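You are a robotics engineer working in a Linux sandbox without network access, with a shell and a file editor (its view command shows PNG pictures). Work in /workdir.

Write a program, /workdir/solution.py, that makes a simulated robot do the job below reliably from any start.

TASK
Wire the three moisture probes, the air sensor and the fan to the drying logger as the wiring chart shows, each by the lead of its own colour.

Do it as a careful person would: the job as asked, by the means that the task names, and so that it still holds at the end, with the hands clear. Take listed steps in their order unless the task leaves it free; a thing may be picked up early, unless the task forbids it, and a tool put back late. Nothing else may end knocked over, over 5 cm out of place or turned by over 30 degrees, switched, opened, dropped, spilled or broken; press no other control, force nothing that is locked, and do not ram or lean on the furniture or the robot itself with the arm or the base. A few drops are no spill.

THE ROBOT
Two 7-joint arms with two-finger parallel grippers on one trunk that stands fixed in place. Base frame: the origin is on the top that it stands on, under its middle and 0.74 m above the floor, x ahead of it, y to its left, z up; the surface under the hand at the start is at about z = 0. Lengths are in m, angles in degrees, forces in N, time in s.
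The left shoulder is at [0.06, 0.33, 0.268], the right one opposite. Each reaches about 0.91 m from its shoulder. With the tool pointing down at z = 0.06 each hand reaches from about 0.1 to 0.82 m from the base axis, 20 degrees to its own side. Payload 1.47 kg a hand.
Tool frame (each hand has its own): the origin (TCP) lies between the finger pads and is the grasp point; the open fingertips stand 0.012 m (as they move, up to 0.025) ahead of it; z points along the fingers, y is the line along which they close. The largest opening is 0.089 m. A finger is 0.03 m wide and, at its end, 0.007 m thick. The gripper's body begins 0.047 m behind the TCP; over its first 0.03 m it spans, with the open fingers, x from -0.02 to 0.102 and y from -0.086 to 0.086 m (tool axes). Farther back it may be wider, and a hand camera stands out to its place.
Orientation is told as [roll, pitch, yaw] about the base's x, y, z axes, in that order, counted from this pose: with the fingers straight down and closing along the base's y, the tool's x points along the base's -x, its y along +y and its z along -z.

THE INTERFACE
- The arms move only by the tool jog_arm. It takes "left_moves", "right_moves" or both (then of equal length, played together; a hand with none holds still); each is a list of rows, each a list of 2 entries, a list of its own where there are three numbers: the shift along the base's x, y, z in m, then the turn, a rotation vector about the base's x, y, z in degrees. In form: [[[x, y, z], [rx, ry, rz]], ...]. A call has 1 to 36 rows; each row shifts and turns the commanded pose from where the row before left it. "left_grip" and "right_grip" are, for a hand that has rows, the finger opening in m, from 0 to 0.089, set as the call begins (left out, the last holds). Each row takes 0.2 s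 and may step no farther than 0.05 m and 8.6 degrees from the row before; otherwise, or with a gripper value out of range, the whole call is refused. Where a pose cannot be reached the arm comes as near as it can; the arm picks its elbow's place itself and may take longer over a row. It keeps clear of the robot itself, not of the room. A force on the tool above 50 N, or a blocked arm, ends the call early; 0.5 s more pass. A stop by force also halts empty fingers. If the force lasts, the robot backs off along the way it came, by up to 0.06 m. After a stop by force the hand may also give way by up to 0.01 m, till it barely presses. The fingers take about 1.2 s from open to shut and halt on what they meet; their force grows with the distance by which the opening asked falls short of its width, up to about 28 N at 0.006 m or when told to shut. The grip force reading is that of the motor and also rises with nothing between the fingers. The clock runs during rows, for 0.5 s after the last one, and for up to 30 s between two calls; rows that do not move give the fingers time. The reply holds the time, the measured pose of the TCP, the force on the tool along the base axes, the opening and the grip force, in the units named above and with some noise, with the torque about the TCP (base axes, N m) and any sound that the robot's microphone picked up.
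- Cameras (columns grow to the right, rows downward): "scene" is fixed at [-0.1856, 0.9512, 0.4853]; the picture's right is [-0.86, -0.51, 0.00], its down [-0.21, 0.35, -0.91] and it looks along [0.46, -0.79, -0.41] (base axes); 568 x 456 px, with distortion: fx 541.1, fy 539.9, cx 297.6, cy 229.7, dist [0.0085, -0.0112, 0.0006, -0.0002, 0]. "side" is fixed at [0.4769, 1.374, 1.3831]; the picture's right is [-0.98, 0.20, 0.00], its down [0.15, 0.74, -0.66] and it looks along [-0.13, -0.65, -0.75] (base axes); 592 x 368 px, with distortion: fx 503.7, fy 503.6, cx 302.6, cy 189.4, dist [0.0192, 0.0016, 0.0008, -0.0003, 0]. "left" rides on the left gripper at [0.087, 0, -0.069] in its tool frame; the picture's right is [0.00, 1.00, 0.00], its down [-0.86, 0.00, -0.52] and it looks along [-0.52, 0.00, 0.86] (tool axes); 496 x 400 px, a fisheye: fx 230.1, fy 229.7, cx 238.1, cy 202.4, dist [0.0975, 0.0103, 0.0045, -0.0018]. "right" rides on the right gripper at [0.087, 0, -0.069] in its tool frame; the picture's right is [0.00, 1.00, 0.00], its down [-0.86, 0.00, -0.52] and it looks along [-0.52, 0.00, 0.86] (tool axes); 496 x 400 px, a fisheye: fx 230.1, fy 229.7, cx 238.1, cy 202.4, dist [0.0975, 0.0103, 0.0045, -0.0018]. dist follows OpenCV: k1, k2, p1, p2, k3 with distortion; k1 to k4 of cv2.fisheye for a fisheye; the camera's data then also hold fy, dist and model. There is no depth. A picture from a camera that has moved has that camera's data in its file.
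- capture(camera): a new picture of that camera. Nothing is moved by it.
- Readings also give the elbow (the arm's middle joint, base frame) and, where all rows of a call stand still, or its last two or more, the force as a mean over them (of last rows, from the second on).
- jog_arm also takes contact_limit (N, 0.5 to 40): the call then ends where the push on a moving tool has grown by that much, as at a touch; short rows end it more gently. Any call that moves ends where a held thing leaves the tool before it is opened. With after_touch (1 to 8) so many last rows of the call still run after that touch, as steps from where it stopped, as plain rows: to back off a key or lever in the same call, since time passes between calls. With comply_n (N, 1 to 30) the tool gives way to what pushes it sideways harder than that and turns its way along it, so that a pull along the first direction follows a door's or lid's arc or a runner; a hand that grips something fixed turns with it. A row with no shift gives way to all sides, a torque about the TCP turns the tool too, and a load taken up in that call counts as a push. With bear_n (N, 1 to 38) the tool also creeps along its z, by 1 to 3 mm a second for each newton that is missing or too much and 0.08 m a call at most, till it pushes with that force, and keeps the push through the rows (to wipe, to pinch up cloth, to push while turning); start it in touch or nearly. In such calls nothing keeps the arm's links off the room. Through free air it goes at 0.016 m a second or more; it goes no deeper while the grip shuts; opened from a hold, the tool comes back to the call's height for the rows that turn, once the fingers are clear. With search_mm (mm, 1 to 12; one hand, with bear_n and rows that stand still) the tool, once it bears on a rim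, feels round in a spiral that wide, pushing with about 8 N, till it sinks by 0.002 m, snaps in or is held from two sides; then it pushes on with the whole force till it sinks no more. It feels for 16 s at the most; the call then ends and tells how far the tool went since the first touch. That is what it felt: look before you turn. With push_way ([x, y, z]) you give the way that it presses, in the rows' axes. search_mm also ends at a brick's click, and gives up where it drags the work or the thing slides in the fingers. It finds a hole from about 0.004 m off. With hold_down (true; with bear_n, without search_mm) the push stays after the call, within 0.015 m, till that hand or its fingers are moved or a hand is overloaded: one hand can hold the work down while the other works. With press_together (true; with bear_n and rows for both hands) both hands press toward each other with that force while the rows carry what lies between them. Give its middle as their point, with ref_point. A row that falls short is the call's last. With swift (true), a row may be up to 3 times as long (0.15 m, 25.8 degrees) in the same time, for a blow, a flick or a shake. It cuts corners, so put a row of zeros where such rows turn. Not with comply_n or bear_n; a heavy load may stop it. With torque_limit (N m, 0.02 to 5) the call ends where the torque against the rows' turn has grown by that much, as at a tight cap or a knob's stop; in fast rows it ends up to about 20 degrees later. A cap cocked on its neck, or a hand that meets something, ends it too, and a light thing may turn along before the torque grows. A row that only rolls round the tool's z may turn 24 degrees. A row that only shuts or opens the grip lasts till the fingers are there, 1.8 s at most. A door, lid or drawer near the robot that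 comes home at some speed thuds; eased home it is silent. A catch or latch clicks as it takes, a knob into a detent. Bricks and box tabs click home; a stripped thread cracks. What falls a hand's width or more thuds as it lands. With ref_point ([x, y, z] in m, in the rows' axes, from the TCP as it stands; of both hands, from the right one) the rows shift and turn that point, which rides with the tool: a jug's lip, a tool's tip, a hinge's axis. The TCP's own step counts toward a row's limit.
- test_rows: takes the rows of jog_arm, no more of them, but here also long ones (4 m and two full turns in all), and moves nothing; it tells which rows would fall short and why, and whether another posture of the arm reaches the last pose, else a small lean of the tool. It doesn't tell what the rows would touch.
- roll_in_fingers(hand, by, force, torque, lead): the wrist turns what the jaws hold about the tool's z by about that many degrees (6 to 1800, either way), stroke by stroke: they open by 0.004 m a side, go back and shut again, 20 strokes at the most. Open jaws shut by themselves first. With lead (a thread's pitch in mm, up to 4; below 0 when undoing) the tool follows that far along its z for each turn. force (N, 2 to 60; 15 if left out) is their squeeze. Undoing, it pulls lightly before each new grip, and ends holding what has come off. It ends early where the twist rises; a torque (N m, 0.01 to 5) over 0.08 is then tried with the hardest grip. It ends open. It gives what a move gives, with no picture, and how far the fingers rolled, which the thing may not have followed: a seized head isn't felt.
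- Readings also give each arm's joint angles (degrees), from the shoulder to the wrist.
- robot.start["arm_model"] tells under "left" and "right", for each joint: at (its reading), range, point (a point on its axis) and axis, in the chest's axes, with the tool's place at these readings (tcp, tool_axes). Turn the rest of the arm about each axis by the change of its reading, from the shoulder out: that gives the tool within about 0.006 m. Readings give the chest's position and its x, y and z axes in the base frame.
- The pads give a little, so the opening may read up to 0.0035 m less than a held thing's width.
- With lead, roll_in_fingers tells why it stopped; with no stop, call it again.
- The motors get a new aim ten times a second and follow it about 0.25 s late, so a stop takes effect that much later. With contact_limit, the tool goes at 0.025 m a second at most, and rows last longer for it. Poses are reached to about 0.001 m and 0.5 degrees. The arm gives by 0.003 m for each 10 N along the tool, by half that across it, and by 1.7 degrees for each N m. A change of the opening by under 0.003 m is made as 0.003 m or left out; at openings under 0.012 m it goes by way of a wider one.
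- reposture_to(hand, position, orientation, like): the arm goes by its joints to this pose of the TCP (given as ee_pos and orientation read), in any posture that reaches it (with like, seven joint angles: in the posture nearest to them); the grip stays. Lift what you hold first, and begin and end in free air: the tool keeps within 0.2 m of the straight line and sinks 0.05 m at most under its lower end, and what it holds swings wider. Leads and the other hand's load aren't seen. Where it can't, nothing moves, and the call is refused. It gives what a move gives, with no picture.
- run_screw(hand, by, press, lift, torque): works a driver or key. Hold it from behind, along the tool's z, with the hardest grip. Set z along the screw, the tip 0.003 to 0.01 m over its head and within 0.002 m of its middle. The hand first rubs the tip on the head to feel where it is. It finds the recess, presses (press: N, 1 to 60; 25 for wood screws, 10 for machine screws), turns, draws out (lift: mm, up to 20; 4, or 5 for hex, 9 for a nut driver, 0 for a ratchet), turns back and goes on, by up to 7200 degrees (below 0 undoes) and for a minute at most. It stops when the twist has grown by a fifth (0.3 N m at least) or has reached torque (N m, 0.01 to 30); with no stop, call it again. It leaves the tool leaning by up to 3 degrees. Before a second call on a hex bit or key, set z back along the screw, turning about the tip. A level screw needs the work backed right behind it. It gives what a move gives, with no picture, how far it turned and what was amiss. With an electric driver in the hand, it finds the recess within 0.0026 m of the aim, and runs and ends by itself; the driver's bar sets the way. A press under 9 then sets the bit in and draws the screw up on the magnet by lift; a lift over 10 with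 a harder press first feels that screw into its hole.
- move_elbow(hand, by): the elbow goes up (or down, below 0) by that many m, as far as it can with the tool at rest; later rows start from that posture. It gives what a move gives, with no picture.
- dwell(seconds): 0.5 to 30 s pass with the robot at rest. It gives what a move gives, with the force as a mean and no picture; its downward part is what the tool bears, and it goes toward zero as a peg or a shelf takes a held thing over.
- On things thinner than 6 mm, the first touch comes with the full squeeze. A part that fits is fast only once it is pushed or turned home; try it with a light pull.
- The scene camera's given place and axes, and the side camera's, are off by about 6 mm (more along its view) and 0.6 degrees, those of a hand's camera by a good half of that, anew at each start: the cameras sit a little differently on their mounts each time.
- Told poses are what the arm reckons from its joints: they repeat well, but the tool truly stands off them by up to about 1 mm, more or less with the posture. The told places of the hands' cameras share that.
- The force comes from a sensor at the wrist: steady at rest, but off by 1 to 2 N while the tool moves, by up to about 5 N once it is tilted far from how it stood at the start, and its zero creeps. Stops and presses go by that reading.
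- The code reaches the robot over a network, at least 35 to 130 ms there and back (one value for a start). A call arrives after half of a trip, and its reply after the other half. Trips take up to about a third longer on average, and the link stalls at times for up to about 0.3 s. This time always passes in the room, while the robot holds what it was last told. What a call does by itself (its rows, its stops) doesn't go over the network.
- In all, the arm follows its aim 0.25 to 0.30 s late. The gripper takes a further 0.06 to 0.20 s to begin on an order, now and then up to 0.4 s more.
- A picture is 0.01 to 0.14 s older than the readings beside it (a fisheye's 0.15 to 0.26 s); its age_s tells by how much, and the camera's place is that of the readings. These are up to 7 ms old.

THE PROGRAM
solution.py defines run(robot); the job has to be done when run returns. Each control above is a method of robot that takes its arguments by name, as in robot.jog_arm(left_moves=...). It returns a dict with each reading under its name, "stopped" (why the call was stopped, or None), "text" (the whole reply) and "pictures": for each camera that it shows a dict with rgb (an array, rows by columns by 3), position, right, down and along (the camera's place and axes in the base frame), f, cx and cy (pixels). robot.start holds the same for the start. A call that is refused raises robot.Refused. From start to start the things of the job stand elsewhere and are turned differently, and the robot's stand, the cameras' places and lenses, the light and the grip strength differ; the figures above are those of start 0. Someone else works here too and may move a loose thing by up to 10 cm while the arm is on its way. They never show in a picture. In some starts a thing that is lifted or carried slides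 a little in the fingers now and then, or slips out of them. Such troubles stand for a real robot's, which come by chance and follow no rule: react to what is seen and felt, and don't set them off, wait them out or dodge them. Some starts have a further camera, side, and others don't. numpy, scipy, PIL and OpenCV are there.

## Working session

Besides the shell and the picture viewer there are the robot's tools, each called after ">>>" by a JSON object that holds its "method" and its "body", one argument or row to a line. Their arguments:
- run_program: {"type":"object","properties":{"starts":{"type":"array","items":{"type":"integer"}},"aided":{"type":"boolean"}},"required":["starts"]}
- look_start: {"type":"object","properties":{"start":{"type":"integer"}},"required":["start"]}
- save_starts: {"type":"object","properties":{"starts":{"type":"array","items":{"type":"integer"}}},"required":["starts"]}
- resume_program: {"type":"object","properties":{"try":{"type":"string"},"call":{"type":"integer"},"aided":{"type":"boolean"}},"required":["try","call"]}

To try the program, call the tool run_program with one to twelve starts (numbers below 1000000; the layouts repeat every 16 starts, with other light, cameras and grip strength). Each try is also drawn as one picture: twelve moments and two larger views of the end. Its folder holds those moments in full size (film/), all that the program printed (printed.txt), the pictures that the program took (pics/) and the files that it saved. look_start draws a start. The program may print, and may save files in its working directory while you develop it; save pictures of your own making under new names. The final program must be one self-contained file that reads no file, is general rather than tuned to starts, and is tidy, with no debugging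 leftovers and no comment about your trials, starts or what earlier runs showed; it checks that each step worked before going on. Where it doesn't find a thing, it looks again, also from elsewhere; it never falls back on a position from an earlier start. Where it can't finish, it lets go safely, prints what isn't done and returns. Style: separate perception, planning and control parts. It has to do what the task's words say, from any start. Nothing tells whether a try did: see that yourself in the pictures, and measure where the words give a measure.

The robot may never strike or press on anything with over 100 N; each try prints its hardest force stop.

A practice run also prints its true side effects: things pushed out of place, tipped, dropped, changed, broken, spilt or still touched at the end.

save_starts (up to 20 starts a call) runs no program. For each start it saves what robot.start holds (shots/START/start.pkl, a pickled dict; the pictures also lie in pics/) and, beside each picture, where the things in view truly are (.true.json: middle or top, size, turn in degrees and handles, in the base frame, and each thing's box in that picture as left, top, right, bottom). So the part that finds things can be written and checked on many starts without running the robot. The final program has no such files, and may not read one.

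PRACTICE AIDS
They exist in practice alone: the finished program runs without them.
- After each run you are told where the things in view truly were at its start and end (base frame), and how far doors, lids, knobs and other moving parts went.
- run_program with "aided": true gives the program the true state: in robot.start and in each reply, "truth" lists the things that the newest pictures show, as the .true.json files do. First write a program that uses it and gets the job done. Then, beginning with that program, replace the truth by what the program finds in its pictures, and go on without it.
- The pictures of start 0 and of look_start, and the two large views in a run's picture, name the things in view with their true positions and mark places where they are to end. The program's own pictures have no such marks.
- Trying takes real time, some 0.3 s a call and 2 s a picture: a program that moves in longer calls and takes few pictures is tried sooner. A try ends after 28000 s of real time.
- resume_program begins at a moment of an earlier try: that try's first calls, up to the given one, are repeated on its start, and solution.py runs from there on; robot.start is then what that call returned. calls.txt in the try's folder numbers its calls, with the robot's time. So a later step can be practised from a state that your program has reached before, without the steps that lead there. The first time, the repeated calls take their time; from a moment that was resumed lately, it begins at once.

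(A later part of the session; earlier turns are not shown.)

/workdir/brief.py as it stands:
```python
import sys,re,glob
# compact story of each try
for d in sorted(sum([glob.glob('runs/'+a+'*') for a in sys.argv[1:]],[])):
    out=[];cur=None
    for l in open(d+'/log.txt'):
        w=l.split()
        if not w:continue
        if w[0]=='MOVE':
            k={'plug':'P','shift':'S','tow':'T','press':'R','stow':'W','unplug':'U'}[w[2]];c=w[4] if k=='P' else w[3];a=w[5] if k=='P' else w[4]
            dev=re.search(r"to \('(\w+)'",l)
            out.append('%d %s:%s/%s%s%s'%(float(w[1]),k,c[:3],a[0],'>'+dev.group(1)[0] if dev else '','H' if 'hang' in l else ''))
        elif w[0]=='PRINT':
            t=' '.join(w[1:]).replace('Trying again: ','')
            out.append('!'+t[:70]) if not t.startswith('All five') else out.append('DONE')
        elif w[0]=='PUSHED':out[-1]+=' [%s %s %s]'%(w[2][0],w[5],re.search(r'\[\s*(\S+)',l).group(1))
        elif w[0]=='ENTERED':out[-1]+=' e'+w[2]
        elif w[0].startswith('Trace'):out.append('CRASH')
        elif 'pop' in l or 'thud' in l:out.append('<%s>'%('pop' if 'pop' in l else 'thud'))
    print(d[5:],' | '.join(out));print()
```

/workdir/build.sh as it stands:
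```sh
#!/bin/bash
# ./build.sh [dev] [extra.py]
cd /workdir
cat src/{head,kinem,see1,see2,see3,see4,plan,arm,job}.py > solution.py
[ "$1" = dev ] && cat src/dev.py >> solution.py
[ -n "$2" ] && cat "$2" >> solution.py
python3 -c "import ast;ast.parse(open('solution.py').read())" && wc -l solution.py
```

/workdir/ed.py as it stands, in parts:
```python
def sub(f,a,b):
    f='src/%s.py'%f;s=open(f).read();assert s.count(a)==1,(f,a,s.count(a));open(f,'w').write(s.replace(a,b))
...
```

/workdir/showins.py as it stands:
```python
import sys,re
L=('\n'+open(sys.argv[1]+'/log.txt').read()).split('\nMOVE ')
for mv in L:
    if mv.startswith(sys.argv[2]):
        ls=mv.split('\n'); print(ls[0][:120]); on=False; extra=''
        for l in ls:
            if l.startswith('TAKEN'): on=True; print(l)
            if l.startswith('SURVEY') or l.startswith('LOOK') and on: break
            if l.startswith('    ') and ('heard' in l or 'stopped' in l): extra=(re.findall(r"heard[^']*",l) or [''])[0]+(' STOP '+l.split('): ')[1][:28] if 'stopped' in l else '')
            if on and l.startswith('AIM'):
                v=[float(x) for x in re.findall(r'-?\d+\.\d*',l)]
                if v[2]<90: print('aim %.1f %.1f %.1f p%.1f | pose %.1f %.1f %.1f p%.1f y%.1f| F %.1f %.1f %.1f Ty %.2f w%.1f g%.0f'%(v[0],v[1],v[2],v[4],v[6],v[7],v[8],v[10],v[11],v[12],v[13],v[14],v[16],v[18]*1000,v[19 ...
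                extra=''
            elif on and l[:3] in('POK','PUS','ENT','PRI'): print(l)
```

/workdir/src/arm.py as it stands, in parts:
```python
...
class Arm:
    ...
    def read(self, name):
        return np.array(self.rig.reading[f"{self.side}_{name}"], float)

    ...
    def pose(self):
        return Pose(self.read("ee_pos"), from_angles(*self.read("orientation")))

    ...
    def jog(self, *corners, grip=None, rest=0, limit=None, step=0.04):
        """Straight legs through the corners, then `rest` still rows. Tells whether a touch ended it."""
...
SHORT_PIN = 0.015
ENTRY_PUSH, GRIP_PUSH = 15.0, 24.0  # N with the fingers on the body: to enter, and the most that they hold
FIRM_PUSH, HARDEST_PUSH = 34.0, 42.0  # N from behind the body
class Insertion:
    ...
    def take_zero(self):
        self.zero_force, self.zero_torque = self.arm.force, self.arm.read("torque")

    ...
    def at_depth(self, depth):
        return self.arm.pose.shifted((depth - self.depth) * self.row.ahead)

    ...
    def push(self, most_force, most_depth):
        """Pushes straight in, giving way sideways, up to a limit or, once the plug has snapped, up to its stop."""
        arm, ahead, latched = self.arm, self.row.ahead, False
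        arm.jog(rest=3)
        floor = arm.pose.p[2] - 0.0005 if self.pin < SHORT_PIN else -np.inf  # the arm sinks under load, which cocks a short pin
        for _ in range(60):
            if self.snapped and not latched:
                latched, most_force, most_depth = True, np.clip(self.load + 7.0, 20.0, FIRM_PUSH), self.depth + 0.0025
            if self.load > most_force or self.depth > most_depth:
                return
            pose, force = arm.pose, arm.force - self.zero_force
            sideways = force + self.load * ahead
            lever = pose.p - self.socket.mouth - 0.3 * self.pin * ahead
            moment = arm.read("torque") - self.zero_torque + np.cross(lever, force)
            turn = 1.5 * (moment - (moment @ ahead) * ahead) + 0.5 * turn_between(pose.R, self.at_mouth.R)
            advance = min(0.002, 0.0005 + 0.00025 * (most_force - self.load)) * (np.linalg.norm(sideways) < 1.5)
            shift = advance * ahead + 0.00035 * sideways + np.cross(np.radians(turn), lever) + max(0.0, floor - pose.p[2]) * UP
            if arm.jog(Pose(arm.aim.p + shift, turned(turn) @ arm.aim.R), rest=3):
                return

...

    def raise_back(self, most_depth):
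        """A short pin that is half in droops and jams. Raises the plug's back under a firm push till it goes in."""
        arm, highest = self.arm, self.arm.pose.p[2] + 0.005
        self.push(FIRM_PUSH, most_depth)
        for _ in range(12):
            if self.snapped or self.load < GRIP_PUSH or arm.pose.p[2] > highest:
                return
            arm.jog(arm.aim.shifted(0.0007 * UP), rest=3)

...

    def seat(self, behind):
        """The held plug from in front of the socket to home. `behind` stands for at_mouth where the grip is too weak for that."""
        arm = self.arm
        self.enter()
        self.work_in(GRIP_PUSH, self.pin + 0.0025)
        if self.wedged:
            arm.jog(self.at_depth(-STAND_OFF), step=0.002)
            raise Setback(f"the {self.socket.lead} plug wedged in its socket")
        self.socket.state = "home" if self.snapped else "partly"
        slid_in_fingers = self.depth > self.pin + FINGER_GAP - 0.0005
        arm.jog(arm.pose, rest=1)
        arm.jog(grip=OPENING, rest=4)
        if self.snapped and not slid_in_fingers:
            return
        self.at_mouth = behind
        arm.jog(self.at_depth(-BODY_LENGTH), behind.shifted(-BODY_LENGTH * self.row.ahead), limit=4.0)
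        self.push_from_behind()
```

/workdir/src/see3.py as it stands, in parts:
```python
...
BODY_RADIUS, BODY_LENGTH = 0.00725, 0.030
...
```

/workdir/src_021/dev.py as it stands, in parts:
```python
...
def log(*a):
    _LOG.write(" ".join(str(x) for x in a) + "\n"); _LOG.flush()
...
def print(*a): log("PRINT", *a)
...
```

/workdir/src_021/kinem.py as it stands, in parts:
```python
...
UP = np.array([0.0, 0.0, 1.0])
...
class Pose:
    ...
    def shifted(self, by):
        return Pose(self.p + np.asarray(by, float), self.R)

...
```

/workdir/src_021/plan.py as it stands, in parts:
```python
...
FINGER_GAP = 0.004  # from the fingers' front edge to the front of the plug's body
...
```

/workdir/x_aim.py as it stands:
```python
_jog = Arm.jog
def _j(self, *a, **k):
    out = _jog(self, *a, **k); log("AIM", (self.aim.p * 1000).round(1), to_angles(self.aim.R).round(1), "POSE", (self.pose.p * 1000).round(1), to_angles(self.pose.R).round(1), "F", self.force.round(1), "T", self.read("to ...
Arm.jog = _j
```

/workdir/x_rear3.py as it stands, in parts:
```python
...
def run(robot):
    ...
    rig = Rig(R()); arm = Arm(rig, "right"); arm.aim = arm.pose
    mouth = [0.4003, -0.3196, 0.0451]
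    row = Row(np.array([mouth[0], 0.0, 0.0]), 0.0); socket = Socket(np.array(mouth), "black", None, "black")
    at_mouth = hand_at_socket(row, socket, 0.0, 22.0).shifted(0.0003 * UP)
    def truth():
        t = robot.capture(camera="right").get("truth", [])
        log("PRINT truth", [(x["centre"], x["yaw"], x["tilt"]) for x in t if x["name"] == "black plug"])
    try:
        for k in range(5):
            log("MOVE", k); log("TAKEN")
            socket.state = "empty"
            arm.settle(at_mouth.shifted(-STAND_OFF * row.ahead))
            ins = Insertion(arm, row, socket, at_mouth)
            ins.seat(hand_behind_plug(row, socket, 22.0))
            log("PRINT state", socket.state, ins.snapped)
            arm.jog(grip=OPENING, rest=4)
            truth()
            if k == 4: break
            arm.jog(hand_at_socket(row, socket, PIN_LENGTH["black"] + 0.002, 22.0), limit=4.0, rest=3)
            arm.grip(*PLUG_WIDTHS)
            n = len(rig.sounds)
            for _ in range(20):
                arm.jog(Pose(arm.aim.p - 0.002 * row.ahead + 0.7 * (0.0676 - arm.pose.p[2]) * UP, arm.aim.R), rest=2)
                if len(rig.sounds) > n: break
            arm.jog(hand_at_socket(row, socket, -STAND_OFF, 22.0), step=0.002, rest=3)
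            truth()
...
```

```bash
cd /workdir && grep -n "^PRINT\|^MOVE\|^PUSHED\|Traceback\|Setback" runs/038_start1023/log.txt | cut -c1-200; python3 showins.py runs/038_start1023 "4" | cut -c1-130 | tail -52
```

```text
1:MOVE 0
47:PUSHED black False (24.0, 0.012) 12.9 [-21.6  -0.4  -0.5]
102:PUSHED black False (34.0, -0.012499999999999997) -19.1 [-34.4  -0.1   1.5]
121:PUSHED black True (42.0, -0.012499999999999997) -15.4 [-34.4   0.8   2.6]
124:PRINT state home True
127:PRINT truth [([0.385, -0.088, 0.045], -90.0, 90), ([0.385, -0.32, 0.045], -90.0, 90)]
152:PRINT truth [([0.385, -0.088, 0.045], -90.0, 90), ([0.354, -0.32, 0.045], -89.0, 91)]
153:MOVE 1
203:PUSHED black False (24.0, 0.012) 12.4 [-21.6  -0.3  -0.2]
244:PUSHED black False (34.0, -0.012499999999999997) -19.1 [-35.   -1.2   2.4]
265:PUSHED black True (42.0, -0.012499999999999997) -15.3 [-34.7   0.8   2.5]
268:PRINT state home True
271:PRINT truth [([0.385, -0.088, 0.045], -90.0, 90), ([0.385, -0.32, 0.045], -90.0, 90)]
296:PRINT truth [([0.385, -0.088, 0.045], -90.0, 90), ([0.354, -0.32, 0.045], -90.0, 89)]
297:MOVE 2
341:PUSHED black False (24.0, 0.012) 12.3 [-22.    0.3   0.6]
404:PUSHED black False (34.0, -0.012499999999999997) -19.0 [-36.   -0.5   4.2]
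419:PUSHED black True (42.0, -0.012499999999999997) -15.4 [-35.2  -1.2   4.2]
422:PRINT state home True
425:PRINT truth [([0.385, -0.088, 0.045], -90.0, 90), ([0.385, -0.32, 0.045], -90.0, 90)]
450:PRINT truth [([0.385, -0.088, 0.045], -90.0, 90), ([0.354, -0.32, 0.044], -90.0, 90)]
451:MOVE 3
501:PUSHED black False (24.0, 0.012) 12.4 [-21.2   1.   -0. ]
548:PUSHED black False (34.0, -0.012499999999999997) -19.2 [-35.6  -0.3   2.3]
571:PUSHED black True (42.0, -0.012499999999999997) 3.6 [-23.5   1.1   3.2]
574:PRINT state home True
577:PRINT truth [([0.385, -0.088, 0.045], -90.0, 90), ([0.385, -0.32, 0.045], -89.0, 91)]
600:PRINT truth [([0.385, -0.088, 0.045], -90.0, 90), ([0.354, -0.32, 0.044], -90.0, 90)]
601:MOVE 4
643:PUSHED black False (24.0, 0.012) 12.4 [-21.1  -0.7  -1.6]
686:PUSHED black False (34.0, -0.012499999999999997) -19.4 [-34.2   0.1   2.5]
701:PUSHED black True (42.0, -0.012499999999999997) 1.7 [-6.6 -0.9  2.4]
704:PRINT state home True
707:PRINT truth [([0.385, -0.088, 0.045], -90.0, 91), ([0.384, -0.32, 0.044], -90.0, 94)]
aim 371.3 -320.1 68.4 p-22.2 | pose 367.0 -318.5 67.9 p-21.5 y0.0| F -8.9 -1.7 2.8 Ty 0.23 w14.4 g28 
aim 371.2 -320.4 68.9 p-22.4 | pose 367.6 -319.2 68.4 p-21.8 y0.1| F -6.7 -0.4 1.8 Ty 0.25 w14.4 g28 
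POKED black False (15.0, 0.0038) 4.1 [-7.1  0.4  0.7]
ENTERED black 4.1
aim 371.2 -320.4 68.9 p-22.4 | pose 367.7 -319.2 68.4 p-21.8 y0.1| F -7.1 -0.3 2.1 Ty 0.29 w14.4 g28 
aim 373.2 -320.2 69.3 p-22.3 | pose 368.1 -319.4 68.6 p-21.6 y0.1| F -8.3 -1.1 0.8 Ty 0.37 w14.4 g28 
aim 375.2 -320.3 69.2 p-22.4 | pose 369.2 -319.3 68.2 p-21.6 y0.1| F -10.3 -0.7 2.2 Ty 0.33 w14.4 g28 
aim 377.1 -320.2 69.5 p-22.5 | pose 369.7 -319.3 68.3 p-21.3 y0.1| F -12.5 -1.1 1.5 Ty 0.40 w14.4 g28 
aim 379.0 -320.2 69.5 p-22.7 | pose 370.0 -318.8 67.8 p-21.6 y-0.4| F -15.4 -1.3 1.9 Ty 0.46 w14.4 g28 
aim 381.0 -320.5 69.8 p-22.8 | pose 370.6 -319.3 67.9 p-21.1 y0.2| F -17.1 -1.4 1.4 Ty 0.50 w14.4 g28 
aim 382.9 -320.7 69.7 p-23.2 | pose 371.8 -319.1 67.2 p-21.4 y-0.2| F -18.2 -0.8 0.9 Ty 0.54 w14.4 g28 
aim 384.6 -320.7 70.3 p-23.4 | pose 373.0 -319.3 67.5 p-21.7 y-0.1| F -18.0 -0.6 0.2 Ty 0.54 w14.4 g27 
aim 386.5 -320.7 70.3 p-23.4 | pose 373.9 -319.3 67.5 p-21.6 y0.0| F -19.6 -1.2 -0.2 Ty 0.52 w14.4 g28 
aim 387.9 -320.8 70.2 p-23.6 | pose 374.7 -319.2 67.0 p-21.6 y-0.1| F -20.9 -1.4 1.5 Ty 0.54 w14.4 g28 
aim 389.0 -321.0 71.2 p-23.8 | pose 375.9 -319.2 67.6 p-21.5 y-0.1| F -20.6 -1.5 -0.5 Ty 0.61 w14.4 g28 
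PUSHED black False (24.0, 0.012) 12.4 [-21.1  -0.7  -1.6]
aim 375.9 -319.2 67.6 p-21.5 | pose 375.9 -319.2 68.0 p-21.5 y-0.2| F -3.7 -1.1 3.1 Ty 0.10 w14.4 g28 
aim 375.9 -319.2 67.6 p-21.5 | pose 375.8 -319.2 67.9 p-21.6 y0.0| F 0.1 -0.2 1.4 Ty 0.07 w26.1 g0 
aim 333.5 -319.6 60.7 p-22.0 | pose 334.6 -319.0 61.3 p-21.8 y-0.0| F 0.1 0.0 1.1 Ty 0.08 w26.1 g0 
aim 333.5 -319.6 60.7 p-22.0 | pose 334.6 -319.1 61.3 p-22.2 y-0.0| F 0.3 -0.1 1.3 Ty 0.12 w6.0 g0 
aim 343.1 -318.9 61.2 p-22.0 | pose 343.1 -318.9 61.2 p-22.0 y0.0| F -0.4 -0.8 1.2 Ty 0.13 w6.0 g0  STOP the force on the tool cha
aim 343.1 -318.9 61.2 p-22.0 | pose 343.1 -318.9 61.1 p-22.0 y0.0| F -0.3 -0.8 1.2 Ty 0.14 w6.0 g0 
aim 345.1 -319.2 61.2 p-22.0 | pose 343.3 -318.9 60.9 p-22.1 y0.2| F -3.8 -0.3 1.7 Ty 0.15 w6.0 g0 
aim 347.1 -319.3 61.3 p-22.0 | pose 343.5 -319.0 60.7 p-21.9 y0.2| F -6.9 -0.1 2.2 Ty 0.20 w6.0 g0 
aim 349.1 -319.2 61.6 p-22.0 | pose 343.7 -318.9 60.4 p-21.7 y0.1| F -8.4 -0.7 1.5 Ty 0.22 w6.0 g0 
aim 351.1 -319.4 61.7 p-22.2 | pose 343.9 -318.9 60.1 p-21.5 y0.1| F -12.0 -0.7 2.6 Ty 0.28 w6.0 g0 
aim 353.0 -319.6 62.5 p-22.3 | pose 344.0 -318.8 60.0 p-21.3 y0.1| F -15.0 -1.9 2.5 Ty 0.33 w6.0 g1 
aim 352.9 -320.2 63.2 p-22.6 | pose 343.9 -318.9 59.8 p-21.5 y0.0| F -14.8 -0.4 0.7 Ty 0.40 w6.0 g0 
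aim 354.9 -320.1 63.6 p-22.8 | pose 343.9 -318.8 59.7 p-21.6 y-0.3| F -17.7 -0.2 0.5 Ty 0.45 w6.0 g0 
aim 356.8 -320.2 64.1 p-23.0 | pose 344.0 -318.8 59.7 p-21.6 y-0.4| F -19.7 -0.6 1.7 Ty 0.48 w6.0 g0 
aim 358.8 -320.5 65.0 p-23.0 | pose 344.0 -318.9 59.7 p-21.5 y0.3| F -22.8 -1.1 0.8 Ty 0.53 w6.3 g1 
aim 360.8 -320.8 65.6 p-23.2 | pose 344.2 -319.1 59.9 p-21.2 y-0.1| F -25.5 -0.2 0.3 Ty 0.60 w6.0 g0 
aim 362.7 -320.8 65.6 p-23.6 | pose 344.3 -319.0 60.0 p-21.1 y-0.2| F -28.9 -1.5 1.9 Ty 0.58 w6.0 g0 
aim 362.6 -321.4 66.0 p-23.9 | pose 344.2 -319.4 59.4 p-21.6 y-0.1| F -30.3 -0.4 3.1 Ty 0.53 w6.3 g0 
aim 362.6 -321.5 67.7 p-24.0 | pose 344.2 -319.6 60.1 p-21.5 y-0.1| F -29.5 -0.2 0.2 Ty 0.59 w6.3 g0 
aim 364.0 -321.4 67.5 p-24.3 | pose 344.0 -319.3 60.6 p-22.0 y0.0| F -31.6 -0.8 2.2 Ty 0.57 w6.3 g0 
aim 365.1 -321.6 67.9 p-24.3 | pose 344.1 -319.4 60.6 p-21.9 y0.1| F -33.8 0.0 3.8 Ty 0.56 w6.3 g1 
PUSHED black False (34.0, -0.012499999999999997) -19.4 [-34.2   0.1   2.5]
aim 365.1 -321.6 68.6 p-24.3 | pose 344.2 -319.6 60.9 p-21.8 y0.1| F -33.1 0.2 1.3 Ty 0.60 w6.3 g1 
aim 365.1 -321.6 69.3 p-24.3 | pose 344.4 -319.4 61.4 p-21.9 y0.0| F -33.3 -2.0 1.7 Ty 0.60 w6.3 g1 
aim 365.1 -321.6 70.0 p-24.3 | pose 344.4 -319.5 62.1 p-21.9 y0.0| F -33.0 -1.7 1.6 Ty 0.58 w6.3 g1 
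aim 365.1 -321.6 70.7 p-24.3 | pose 348.2 -319.4 65.7 p-22.5 y0.1| F -29.5 -0.7 5.6 Ty 0.48 w6.9 g1 heard: snap
aim 365.1 -321.6 70.7 p-24.3 | pose 348.2 -319.3 65.8 p-22.5 y0.0| F -29.7 -0.4 5.8 Ty 0.46 w6.9 g1 
aim 365.1 -321.9 72.5 p-24.1 | pose 348.7 -319.6 66.6 p-22.0 y0.3| F -26.7 1.4 2.4 Ty 0.48 w7.2 g2 
aim 365.1 -321.2 72.6 p-24.4 | pose 365.2 -321.0 74.0 p-24.8 y-0.3| F -6.3 -1.0 3.7 Ty 0.09 w6.0 g0 
PUSHED black True (42.0, -0.012499999999999997) 1.7 [-6.6 -0.9  2.4]
aim 363.2 -321.0 74.0 p-24.8 | pose 363.1 -320.1 74.6 p-24.7 y-0.3| F 0.2 -0.5 1.5 Ty 0.12 w6.0 g0 
PRINT state home True
aim 363.2 -321.0 74.0 p-24.8 | pose 363.2 -320.2 74.6 p-24.8 y-0.3| F 0.3 -0.5 1.5 Ty 0.12 w26.1 g0 
PRINT truth [([0.385, -0.088, 0.045], -90.0, 91), ([0.384, -0.32, 0.044], -90.0, 94)]
aim 363.2 -320.2 74.6 p-24.8 | pose 363.2 -320.5 75.7 p-24.8 y-0.3| F 0.3 -0.6 1.3 Ty 0.11 w26.1 g0 
aim 363.2 -320.2 74.6 p-24.8 | pose 363.1 -320.5 75.6 p-24.8 y-0.3| F 0.4 -0.2 1.5 Ty 0.14 w26.1 g0 
```

```bash
cd /workdir && cat > t37.py <<'EOF'
import glob,re,sys
import numpy as np
rows=[]
for f in sorted(glob.glob('runs/0[23]*_start*/log.txt')):
    run=int(f[5:8])
    if run<24: continue
    L=open(f).read().split('\n'); 
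    for i,l in enumerate(L):
        if l.startswith('    jog') and 'snap' in l:
            seq=[]
            for m in L[i:i+120]:
                if m.startswith('    jog'):
                    v=re.findall(r'-?\d+\.\d+',m)
                    seq.append((float(v[1])*1000,-float(v[7]),float(v[10])*1000))
                if m.startswith('PUSHED') or m.startswith('POKED'):
                    rows.append((seq[0][1],m.split()[1],seq[-1][0]-seq[0][0],seq[-1][1],seq[0][2],f[5:-8])); break
rows.sort()
import collections
for lo,hi in ((0,5),(5,10),(10,15),(15,20),(20,24),(24,28),(28,50)):
    for kind in ('jack','black'):
        for rear in (False,True):
            r=[x for x in rows if lo<=x[0]<hi and (x[1]=='black')==(kind=='black') and (x[4]<12)==rear]
            if r:
                g=np.array([x[2] for x in r]); print(lo,hi,kind,'rear' if rear else 'body',len(r),'gain med %.1f max %.1f'%(np.median(g),g.max()), np.round(np.sort(g)[-6:],1) if rear else '')
EOF
python3 t37.py
```

```text
5 10 jack body 15 gain med 1.0 max 1.8 
5 10 black body 3 gain med 0.9 max 1.4 
10 15 jack body 46 gain med 0.6 max 1.7 
10 15 jack rear 1 gain med 1.3 max 1.3 [1.3]
10 15 black body 11 gain med 0.5 max 2.0 
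15 20 jack body 39 gain med 0.4 max 1.9 
15 20 jack rear 3 gain med 0.9 max 1.1 [0.7 0.9 1.1]
15 20 black body 12 gain med 0.8 max 2.6 
15 20 black rear 2 gain med 0.1 max 0.3 [-0.1  0.3]
20 24 black body 1 gain med 0.4 max 0.4 
20 24 black rear 2 gain med 1.2 max 2.4 [0.1 2.4]
28 50 black rear 6 gain med 0.2 max 18.8 [-0.6  0.1  0.1  0.2 17.  18.8]
```

```bash
cd /workdir && python3 - <<'EOF'
from ed import *
s=open('src/arm.py').read()
a=s.index('    def raise_back(self, most_depth):'); b=s.index('    def seat(self, behind):')
new='''    def jammed(self, butting):
        return not self.snapped and self.load > GRIP_PUSH and self.depth < butting - 0.0005

    def raise_back(self, butting):
        """A short pin that is half in droops and jams. Raises the plug's back, under the push, till it goes in."""
        for _ in range(12):
            if not self.jammed(butting) or self.arm.pose.p[2] > self.at_mouth.p[2] + 0.005:
                return
            self.arm.jog(self.arm.aim.shifted(0.0007 * UP), rest=3)

    def push_from_behind(self):
        """With the fingers round the cable, pushes on the back of the plug's body."""
        arm, butting = self.arm, self.pin - BODY_LENGTH + FINGER_GAP
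        arm.jog(grip=0.006, rest=6)
        self.take_zero()
        arm.jog(self.at_depth(butting), limit=4.0, step=0.0015)
        self.push(FIRM_PUSH, butting + 0.004)
        if self.pin < SHORT_PIN:
            self.raise_back(butting)
        if self.jammed(butting):
            self.push(HARDEST_PUSH, butting + 0.004)
        if self.snapped or (self.load > GRIP_PUSH and not self.jammed(butting)):
            self.socket.state = "home"
        elif self.load < 4.0:
            self.socket.state = "empty"
        arm.jog(self.at_depth(self.depth - 0.002))

'''
open('src/arm.py','w').write(s[:a]+new+s[b:])
sub('arm','np.clip(self.load + 7.0, 20.0, FIRM_PUSH)','np.clip(self.load + 7.0, 20.0, 27.0)')
EOF
diff src_021/arm.py src/arm.py; sed -i 's/for k in range(5):/for k in range(8):/; s/if k == 4: break/if k == 7: break/' x_rear3.py && ./build.sh dev x_rear3.py
```

```text
207c207,208
< ENTRY_PUSH, GRIP_PUSH, FIRM_PUSH = 15.0, 24.0, 42.0  # N: to enter, with the fingers on the body, and from behind it
---
> ENTRY_PUSH, GRIP_PUSH = 15.0, 24.0  # N with the fingers on the body: to enter, and the most that they hold
> FIRM_PUSH, HARDEST_PUSH = 34.0, 42.0  # N from behind the body
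267c268
<                 latched, most_force, most_depth = True, np.clip(self.load + 7.0, 20.0, FIRM_PUSH), self.depth + 0.0025
---
>                 latched, most_force, most_depth = True, np.clip(self.load + 7.0, 20.0, 27.0), self.depth + 0.0025
289a291,300
>     def jammed(self, butting):
>         return not self.snapped and self.load > GRIP_PUSH and self.depth < butting - 0.0005
> 
>     def raise_back(self, butting):
>         """A short pin that is half in droops and jams. Raises the plug's back, under the push, till it goes in."""
>         for _ in range(12):
>             if not self.jammed(butting) or self.arm.pose.p[2] > self.at_mouth.p[2] + 0.005:
>                 return
>             self.arm.jog(self.arm.aim.shifted(0.0007 * UP), rest=3)
> 
293c304
<         arm.jog(grip=0.0095, rest=6)
---
>         arm.jog(grip=0.006, rest=6)
297c308,312
<         if self.snapped or (self.load > GRIP_PUSH and self.depth > butting - 0.0005):
---
>         if self.pin < SHORT_PIN:
>             self.raise_back(butting)
>         if self.jammed(butting):
>             self.push(HARDEST_PUSH, butting + 0.004)
>         if self.snapped or (self.load > GRIP_PUSH and not self.jammed(butting)):
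1734 solution.py
```

>>> {"method": "resume_program", "body": {
  "try": "runs/034_start1023",
  "call": 277,
  "aided": true
}}

```text
start 1023: the program ran to its end; ended at 1361 s after 515 calls; force stops 1, the hardest at 50 N; side effects: none; picture: runs/039_start1023/film.png
truly, at the start (base frame, m): blue lead middle [0.239, 0.385, 0.003]; blue plug middle [0.351, 0.423, 0.007], turned -104.0 degrees; blue plug middle [0.321, 0.3, 0.007], turned -104.0 degrees; white lead middle [0.2, 0.193, 0.003]; white plug middle [0.3, 0.257, 0.007], turned -90.0 degrees; white plug middle [0.301, 0.131, 0.007], turned -90.0 degrees; red lead middle [0.22, 0.035, 0.003]; red plug middle [0.332, 0.074, 0.007], turned -103.0 degrees; red plug middle [0.303, -0.049, 0.007], turned -103.0 degrees; black lead middle [0.261, -0.082, 0.003]; black plug middle [0.32, 0.02, 0.007], turned -68.0 degrees; black plug middle [0.366, -0.097, 0.007], turned -68.0 degrees; yellow lead middle [0.244, -0.391, 0.003]; yellow plug middle [0.346, -0.33, 0.007], turned -91.0 degrees; yellow plug middle [0.343, -0.456, 0.007], turned -91.0 degrees; wiring chart middle [0.627, -0.08, 0.169], turned -87.0 degrees
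truly, at the end (base frame, m): blue lead middle [0.222, 0.498, 0.003]; blue plug middle [0.329, 0.561, 0.007], turned -97.0 degrees; blue plug middle [0.308, 0.485, 0.007], turned -59.0 degrees; white lead middle [0.2, 0.193, 0.003]; white plug middle [0.3, 0.257, 0.007], turned -90.0 degrees; white plug middle [0.301, 0.131, 0.007], turned -90.0 degrees; red lead middle [0.22, 0.035, 0.003]; red plug middle [0.332, 0.074, 0.007], turned -103.0 degrees; red plug middle [0.303, -0.049, 0.007], turned -103.0 degrees; black lead middle [0.293, -0.211, 0.015]; black plug middle [0.385, -0.088, 0.045], turned -90.0 degrees; black plug middle [0.385, -0.32, 0.045], turned -90.0 degrees; yellow lead middle [0.244, -0.391, 0.003]; yellow plug middle [0.346, -0.33, 0.007], turned -91.0 degrees; yellow plug middle [0.343, -0.456, 0.007], turned -91.0 degrees; wiring chart middle [0.627, -0.08, 0.169], turned -87.0 degrees
```

```bash
cd /workdir && grep -n "^PRINT\|^MOVE\|^PUSHED\|Traceback\|Setback" runs/039_start1023/log.txt | cut -c1-200
```

```text
1:MOVE 0
47:PUSHED black False (24.0, 0.012) 12.9 [-21.9   0.9   0.5]
104:PUSHED black False (34.0, -0.012499999999999997) -19.3 [-34.2  -1.8  -0.9]
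113:PRINT state home True
116:PRINT truth [([0.385, -0.088, 0.045], -90.0, 90), ([0.385, -0.32, 0.045], -90.0, 90)]
141:PRINT truth [([0.385, -0.088, 0.045], -90.0, 90), ([0.354, -0.32, 0.045], -90.0, 91)]
142:MOVE 1
206:PUSHED black False (24.0, 0.012) 12.4 [-21.1   0.6  -0.8]
251:PUSHED black False (34.0, -0.012499999999999997) -19.2 [-35.7  -1.1   2.4]
262:PRINT state home True
265:PRINT truth [([0.385, -0.088, 0.045], -90.0, 90), ([0.385, -0.32, 0.045], -90.0, 90)]
288:PRINT truth [([0.385, -0.088, 0.045], -90.0, 90), ([0.354, -0.319, 0.045], -90.0, 90)]
289:MOVE 2
333:PUSHED black False (24.0, 0.012) 12.1 [-21.4   0.1  -2.2]
380:PUSHED black False (34.0, -0.012499999999999997) -19.0 [-34.6  -0.1   1.8]
399:PRINT state home True
402:PRINT truth [([0.385, -0.088, 0.045], -90.0, 91), ([0.385, -0.32, 0.045], -90.0, 90)]
425:PRINT truth [([0.385, -0.088, 0.045], -90.0, 91), ([0.354, -0.321, 0.044], -90.0, 90)]
426:MOVE 3
466:PUSHED black False (24.0, 0.012) 12.4 [-19.9  -0.6  -0. ]
519:PUSHED black True (34.0, -0.012499999999999997) -15.4 [-27.6  -0.5   1.9]
522:PRINT state home True
525:PRINT truth [([0.385, -0.088, 0.045], -90.0, 91), ([0.385, -0.32, 0.045], -90.0, 90)]
548:PRINT truth [([0.385, -0.088, 0.045], -90.0, 91), ([0.354, -0.319, 0.045], -90.0, 91)]
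549:MOVE 4
591:PUSHED black False (24.0, 0.012) 12.1 [-22.2   0.4  -0.7]
638:PUSHED black False (34.0, -0.012499999999999997) -19.4 [-34.6  -0.4  -0.6]
647:PRINT state home True
650:PRINT truth [([0.385, -0.088, 0.045], -90.0, 91), ([0.385, -0.32, 0.045], -90.0, 91)]
675:PRINT truth [([0.385, -0.088, 0.045], -90.0, 91), ([0.354, -0.32, 0.045], -90.0, 89)]
676:MOVE 5
720:PUSHED black False (24.0, 0.012) 12.5 [-21.   -1.2  -1.1]
771:PUSHED black False (34.0, -0.012499999999999997) -19.0 [-35.9   0.3   1.8]
780:PRINT state home True
783:PRINT truth [([0.385, -0.088, 0.045], -90.0, 91), ([0.385, -0.32, 0.045], -89.0, 91)]
806:PRINT truth [([0.385, -0.088, 0.045], -90.0, 91), ([0.354, -0.32, 0.045], -90.0, 93)]
807:MOVE 6
865:PUSHED black False (24.0, 0.012) 13.8 [-20.4   0.4  -2. ]
924:PUSHED black True (34.0, -0.012499999999999997) -15.7 [-28.8  -0.    3.8]
927:PRINT state home True
930:PRINT truth [([0.385, -0.088, 0.045], -90.0, 91), ([0.385, -0.32, 0.045], -89.0, 90)]
953:PRINT truth [([0.385, -0.088, 0.045], -90.0, 91), ([0.354, -0.32, 0.045], -89.0, 92)]
954:MOVE 7
1006:PUSHED black False (24.0, 0.012) 13.6 [-21.1   0.1   0.3]
1057:PUSHED black True (34.0, -0.012499999999999997) -15.5 [-27.6  -0.6   3.2]
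1060:PRINT state home True
1063:PRINT truth [([0.385, -0.088, 0.045], -90.0, 91), ([0.385, -0.32, 0.045], -90.0, 90)]
```

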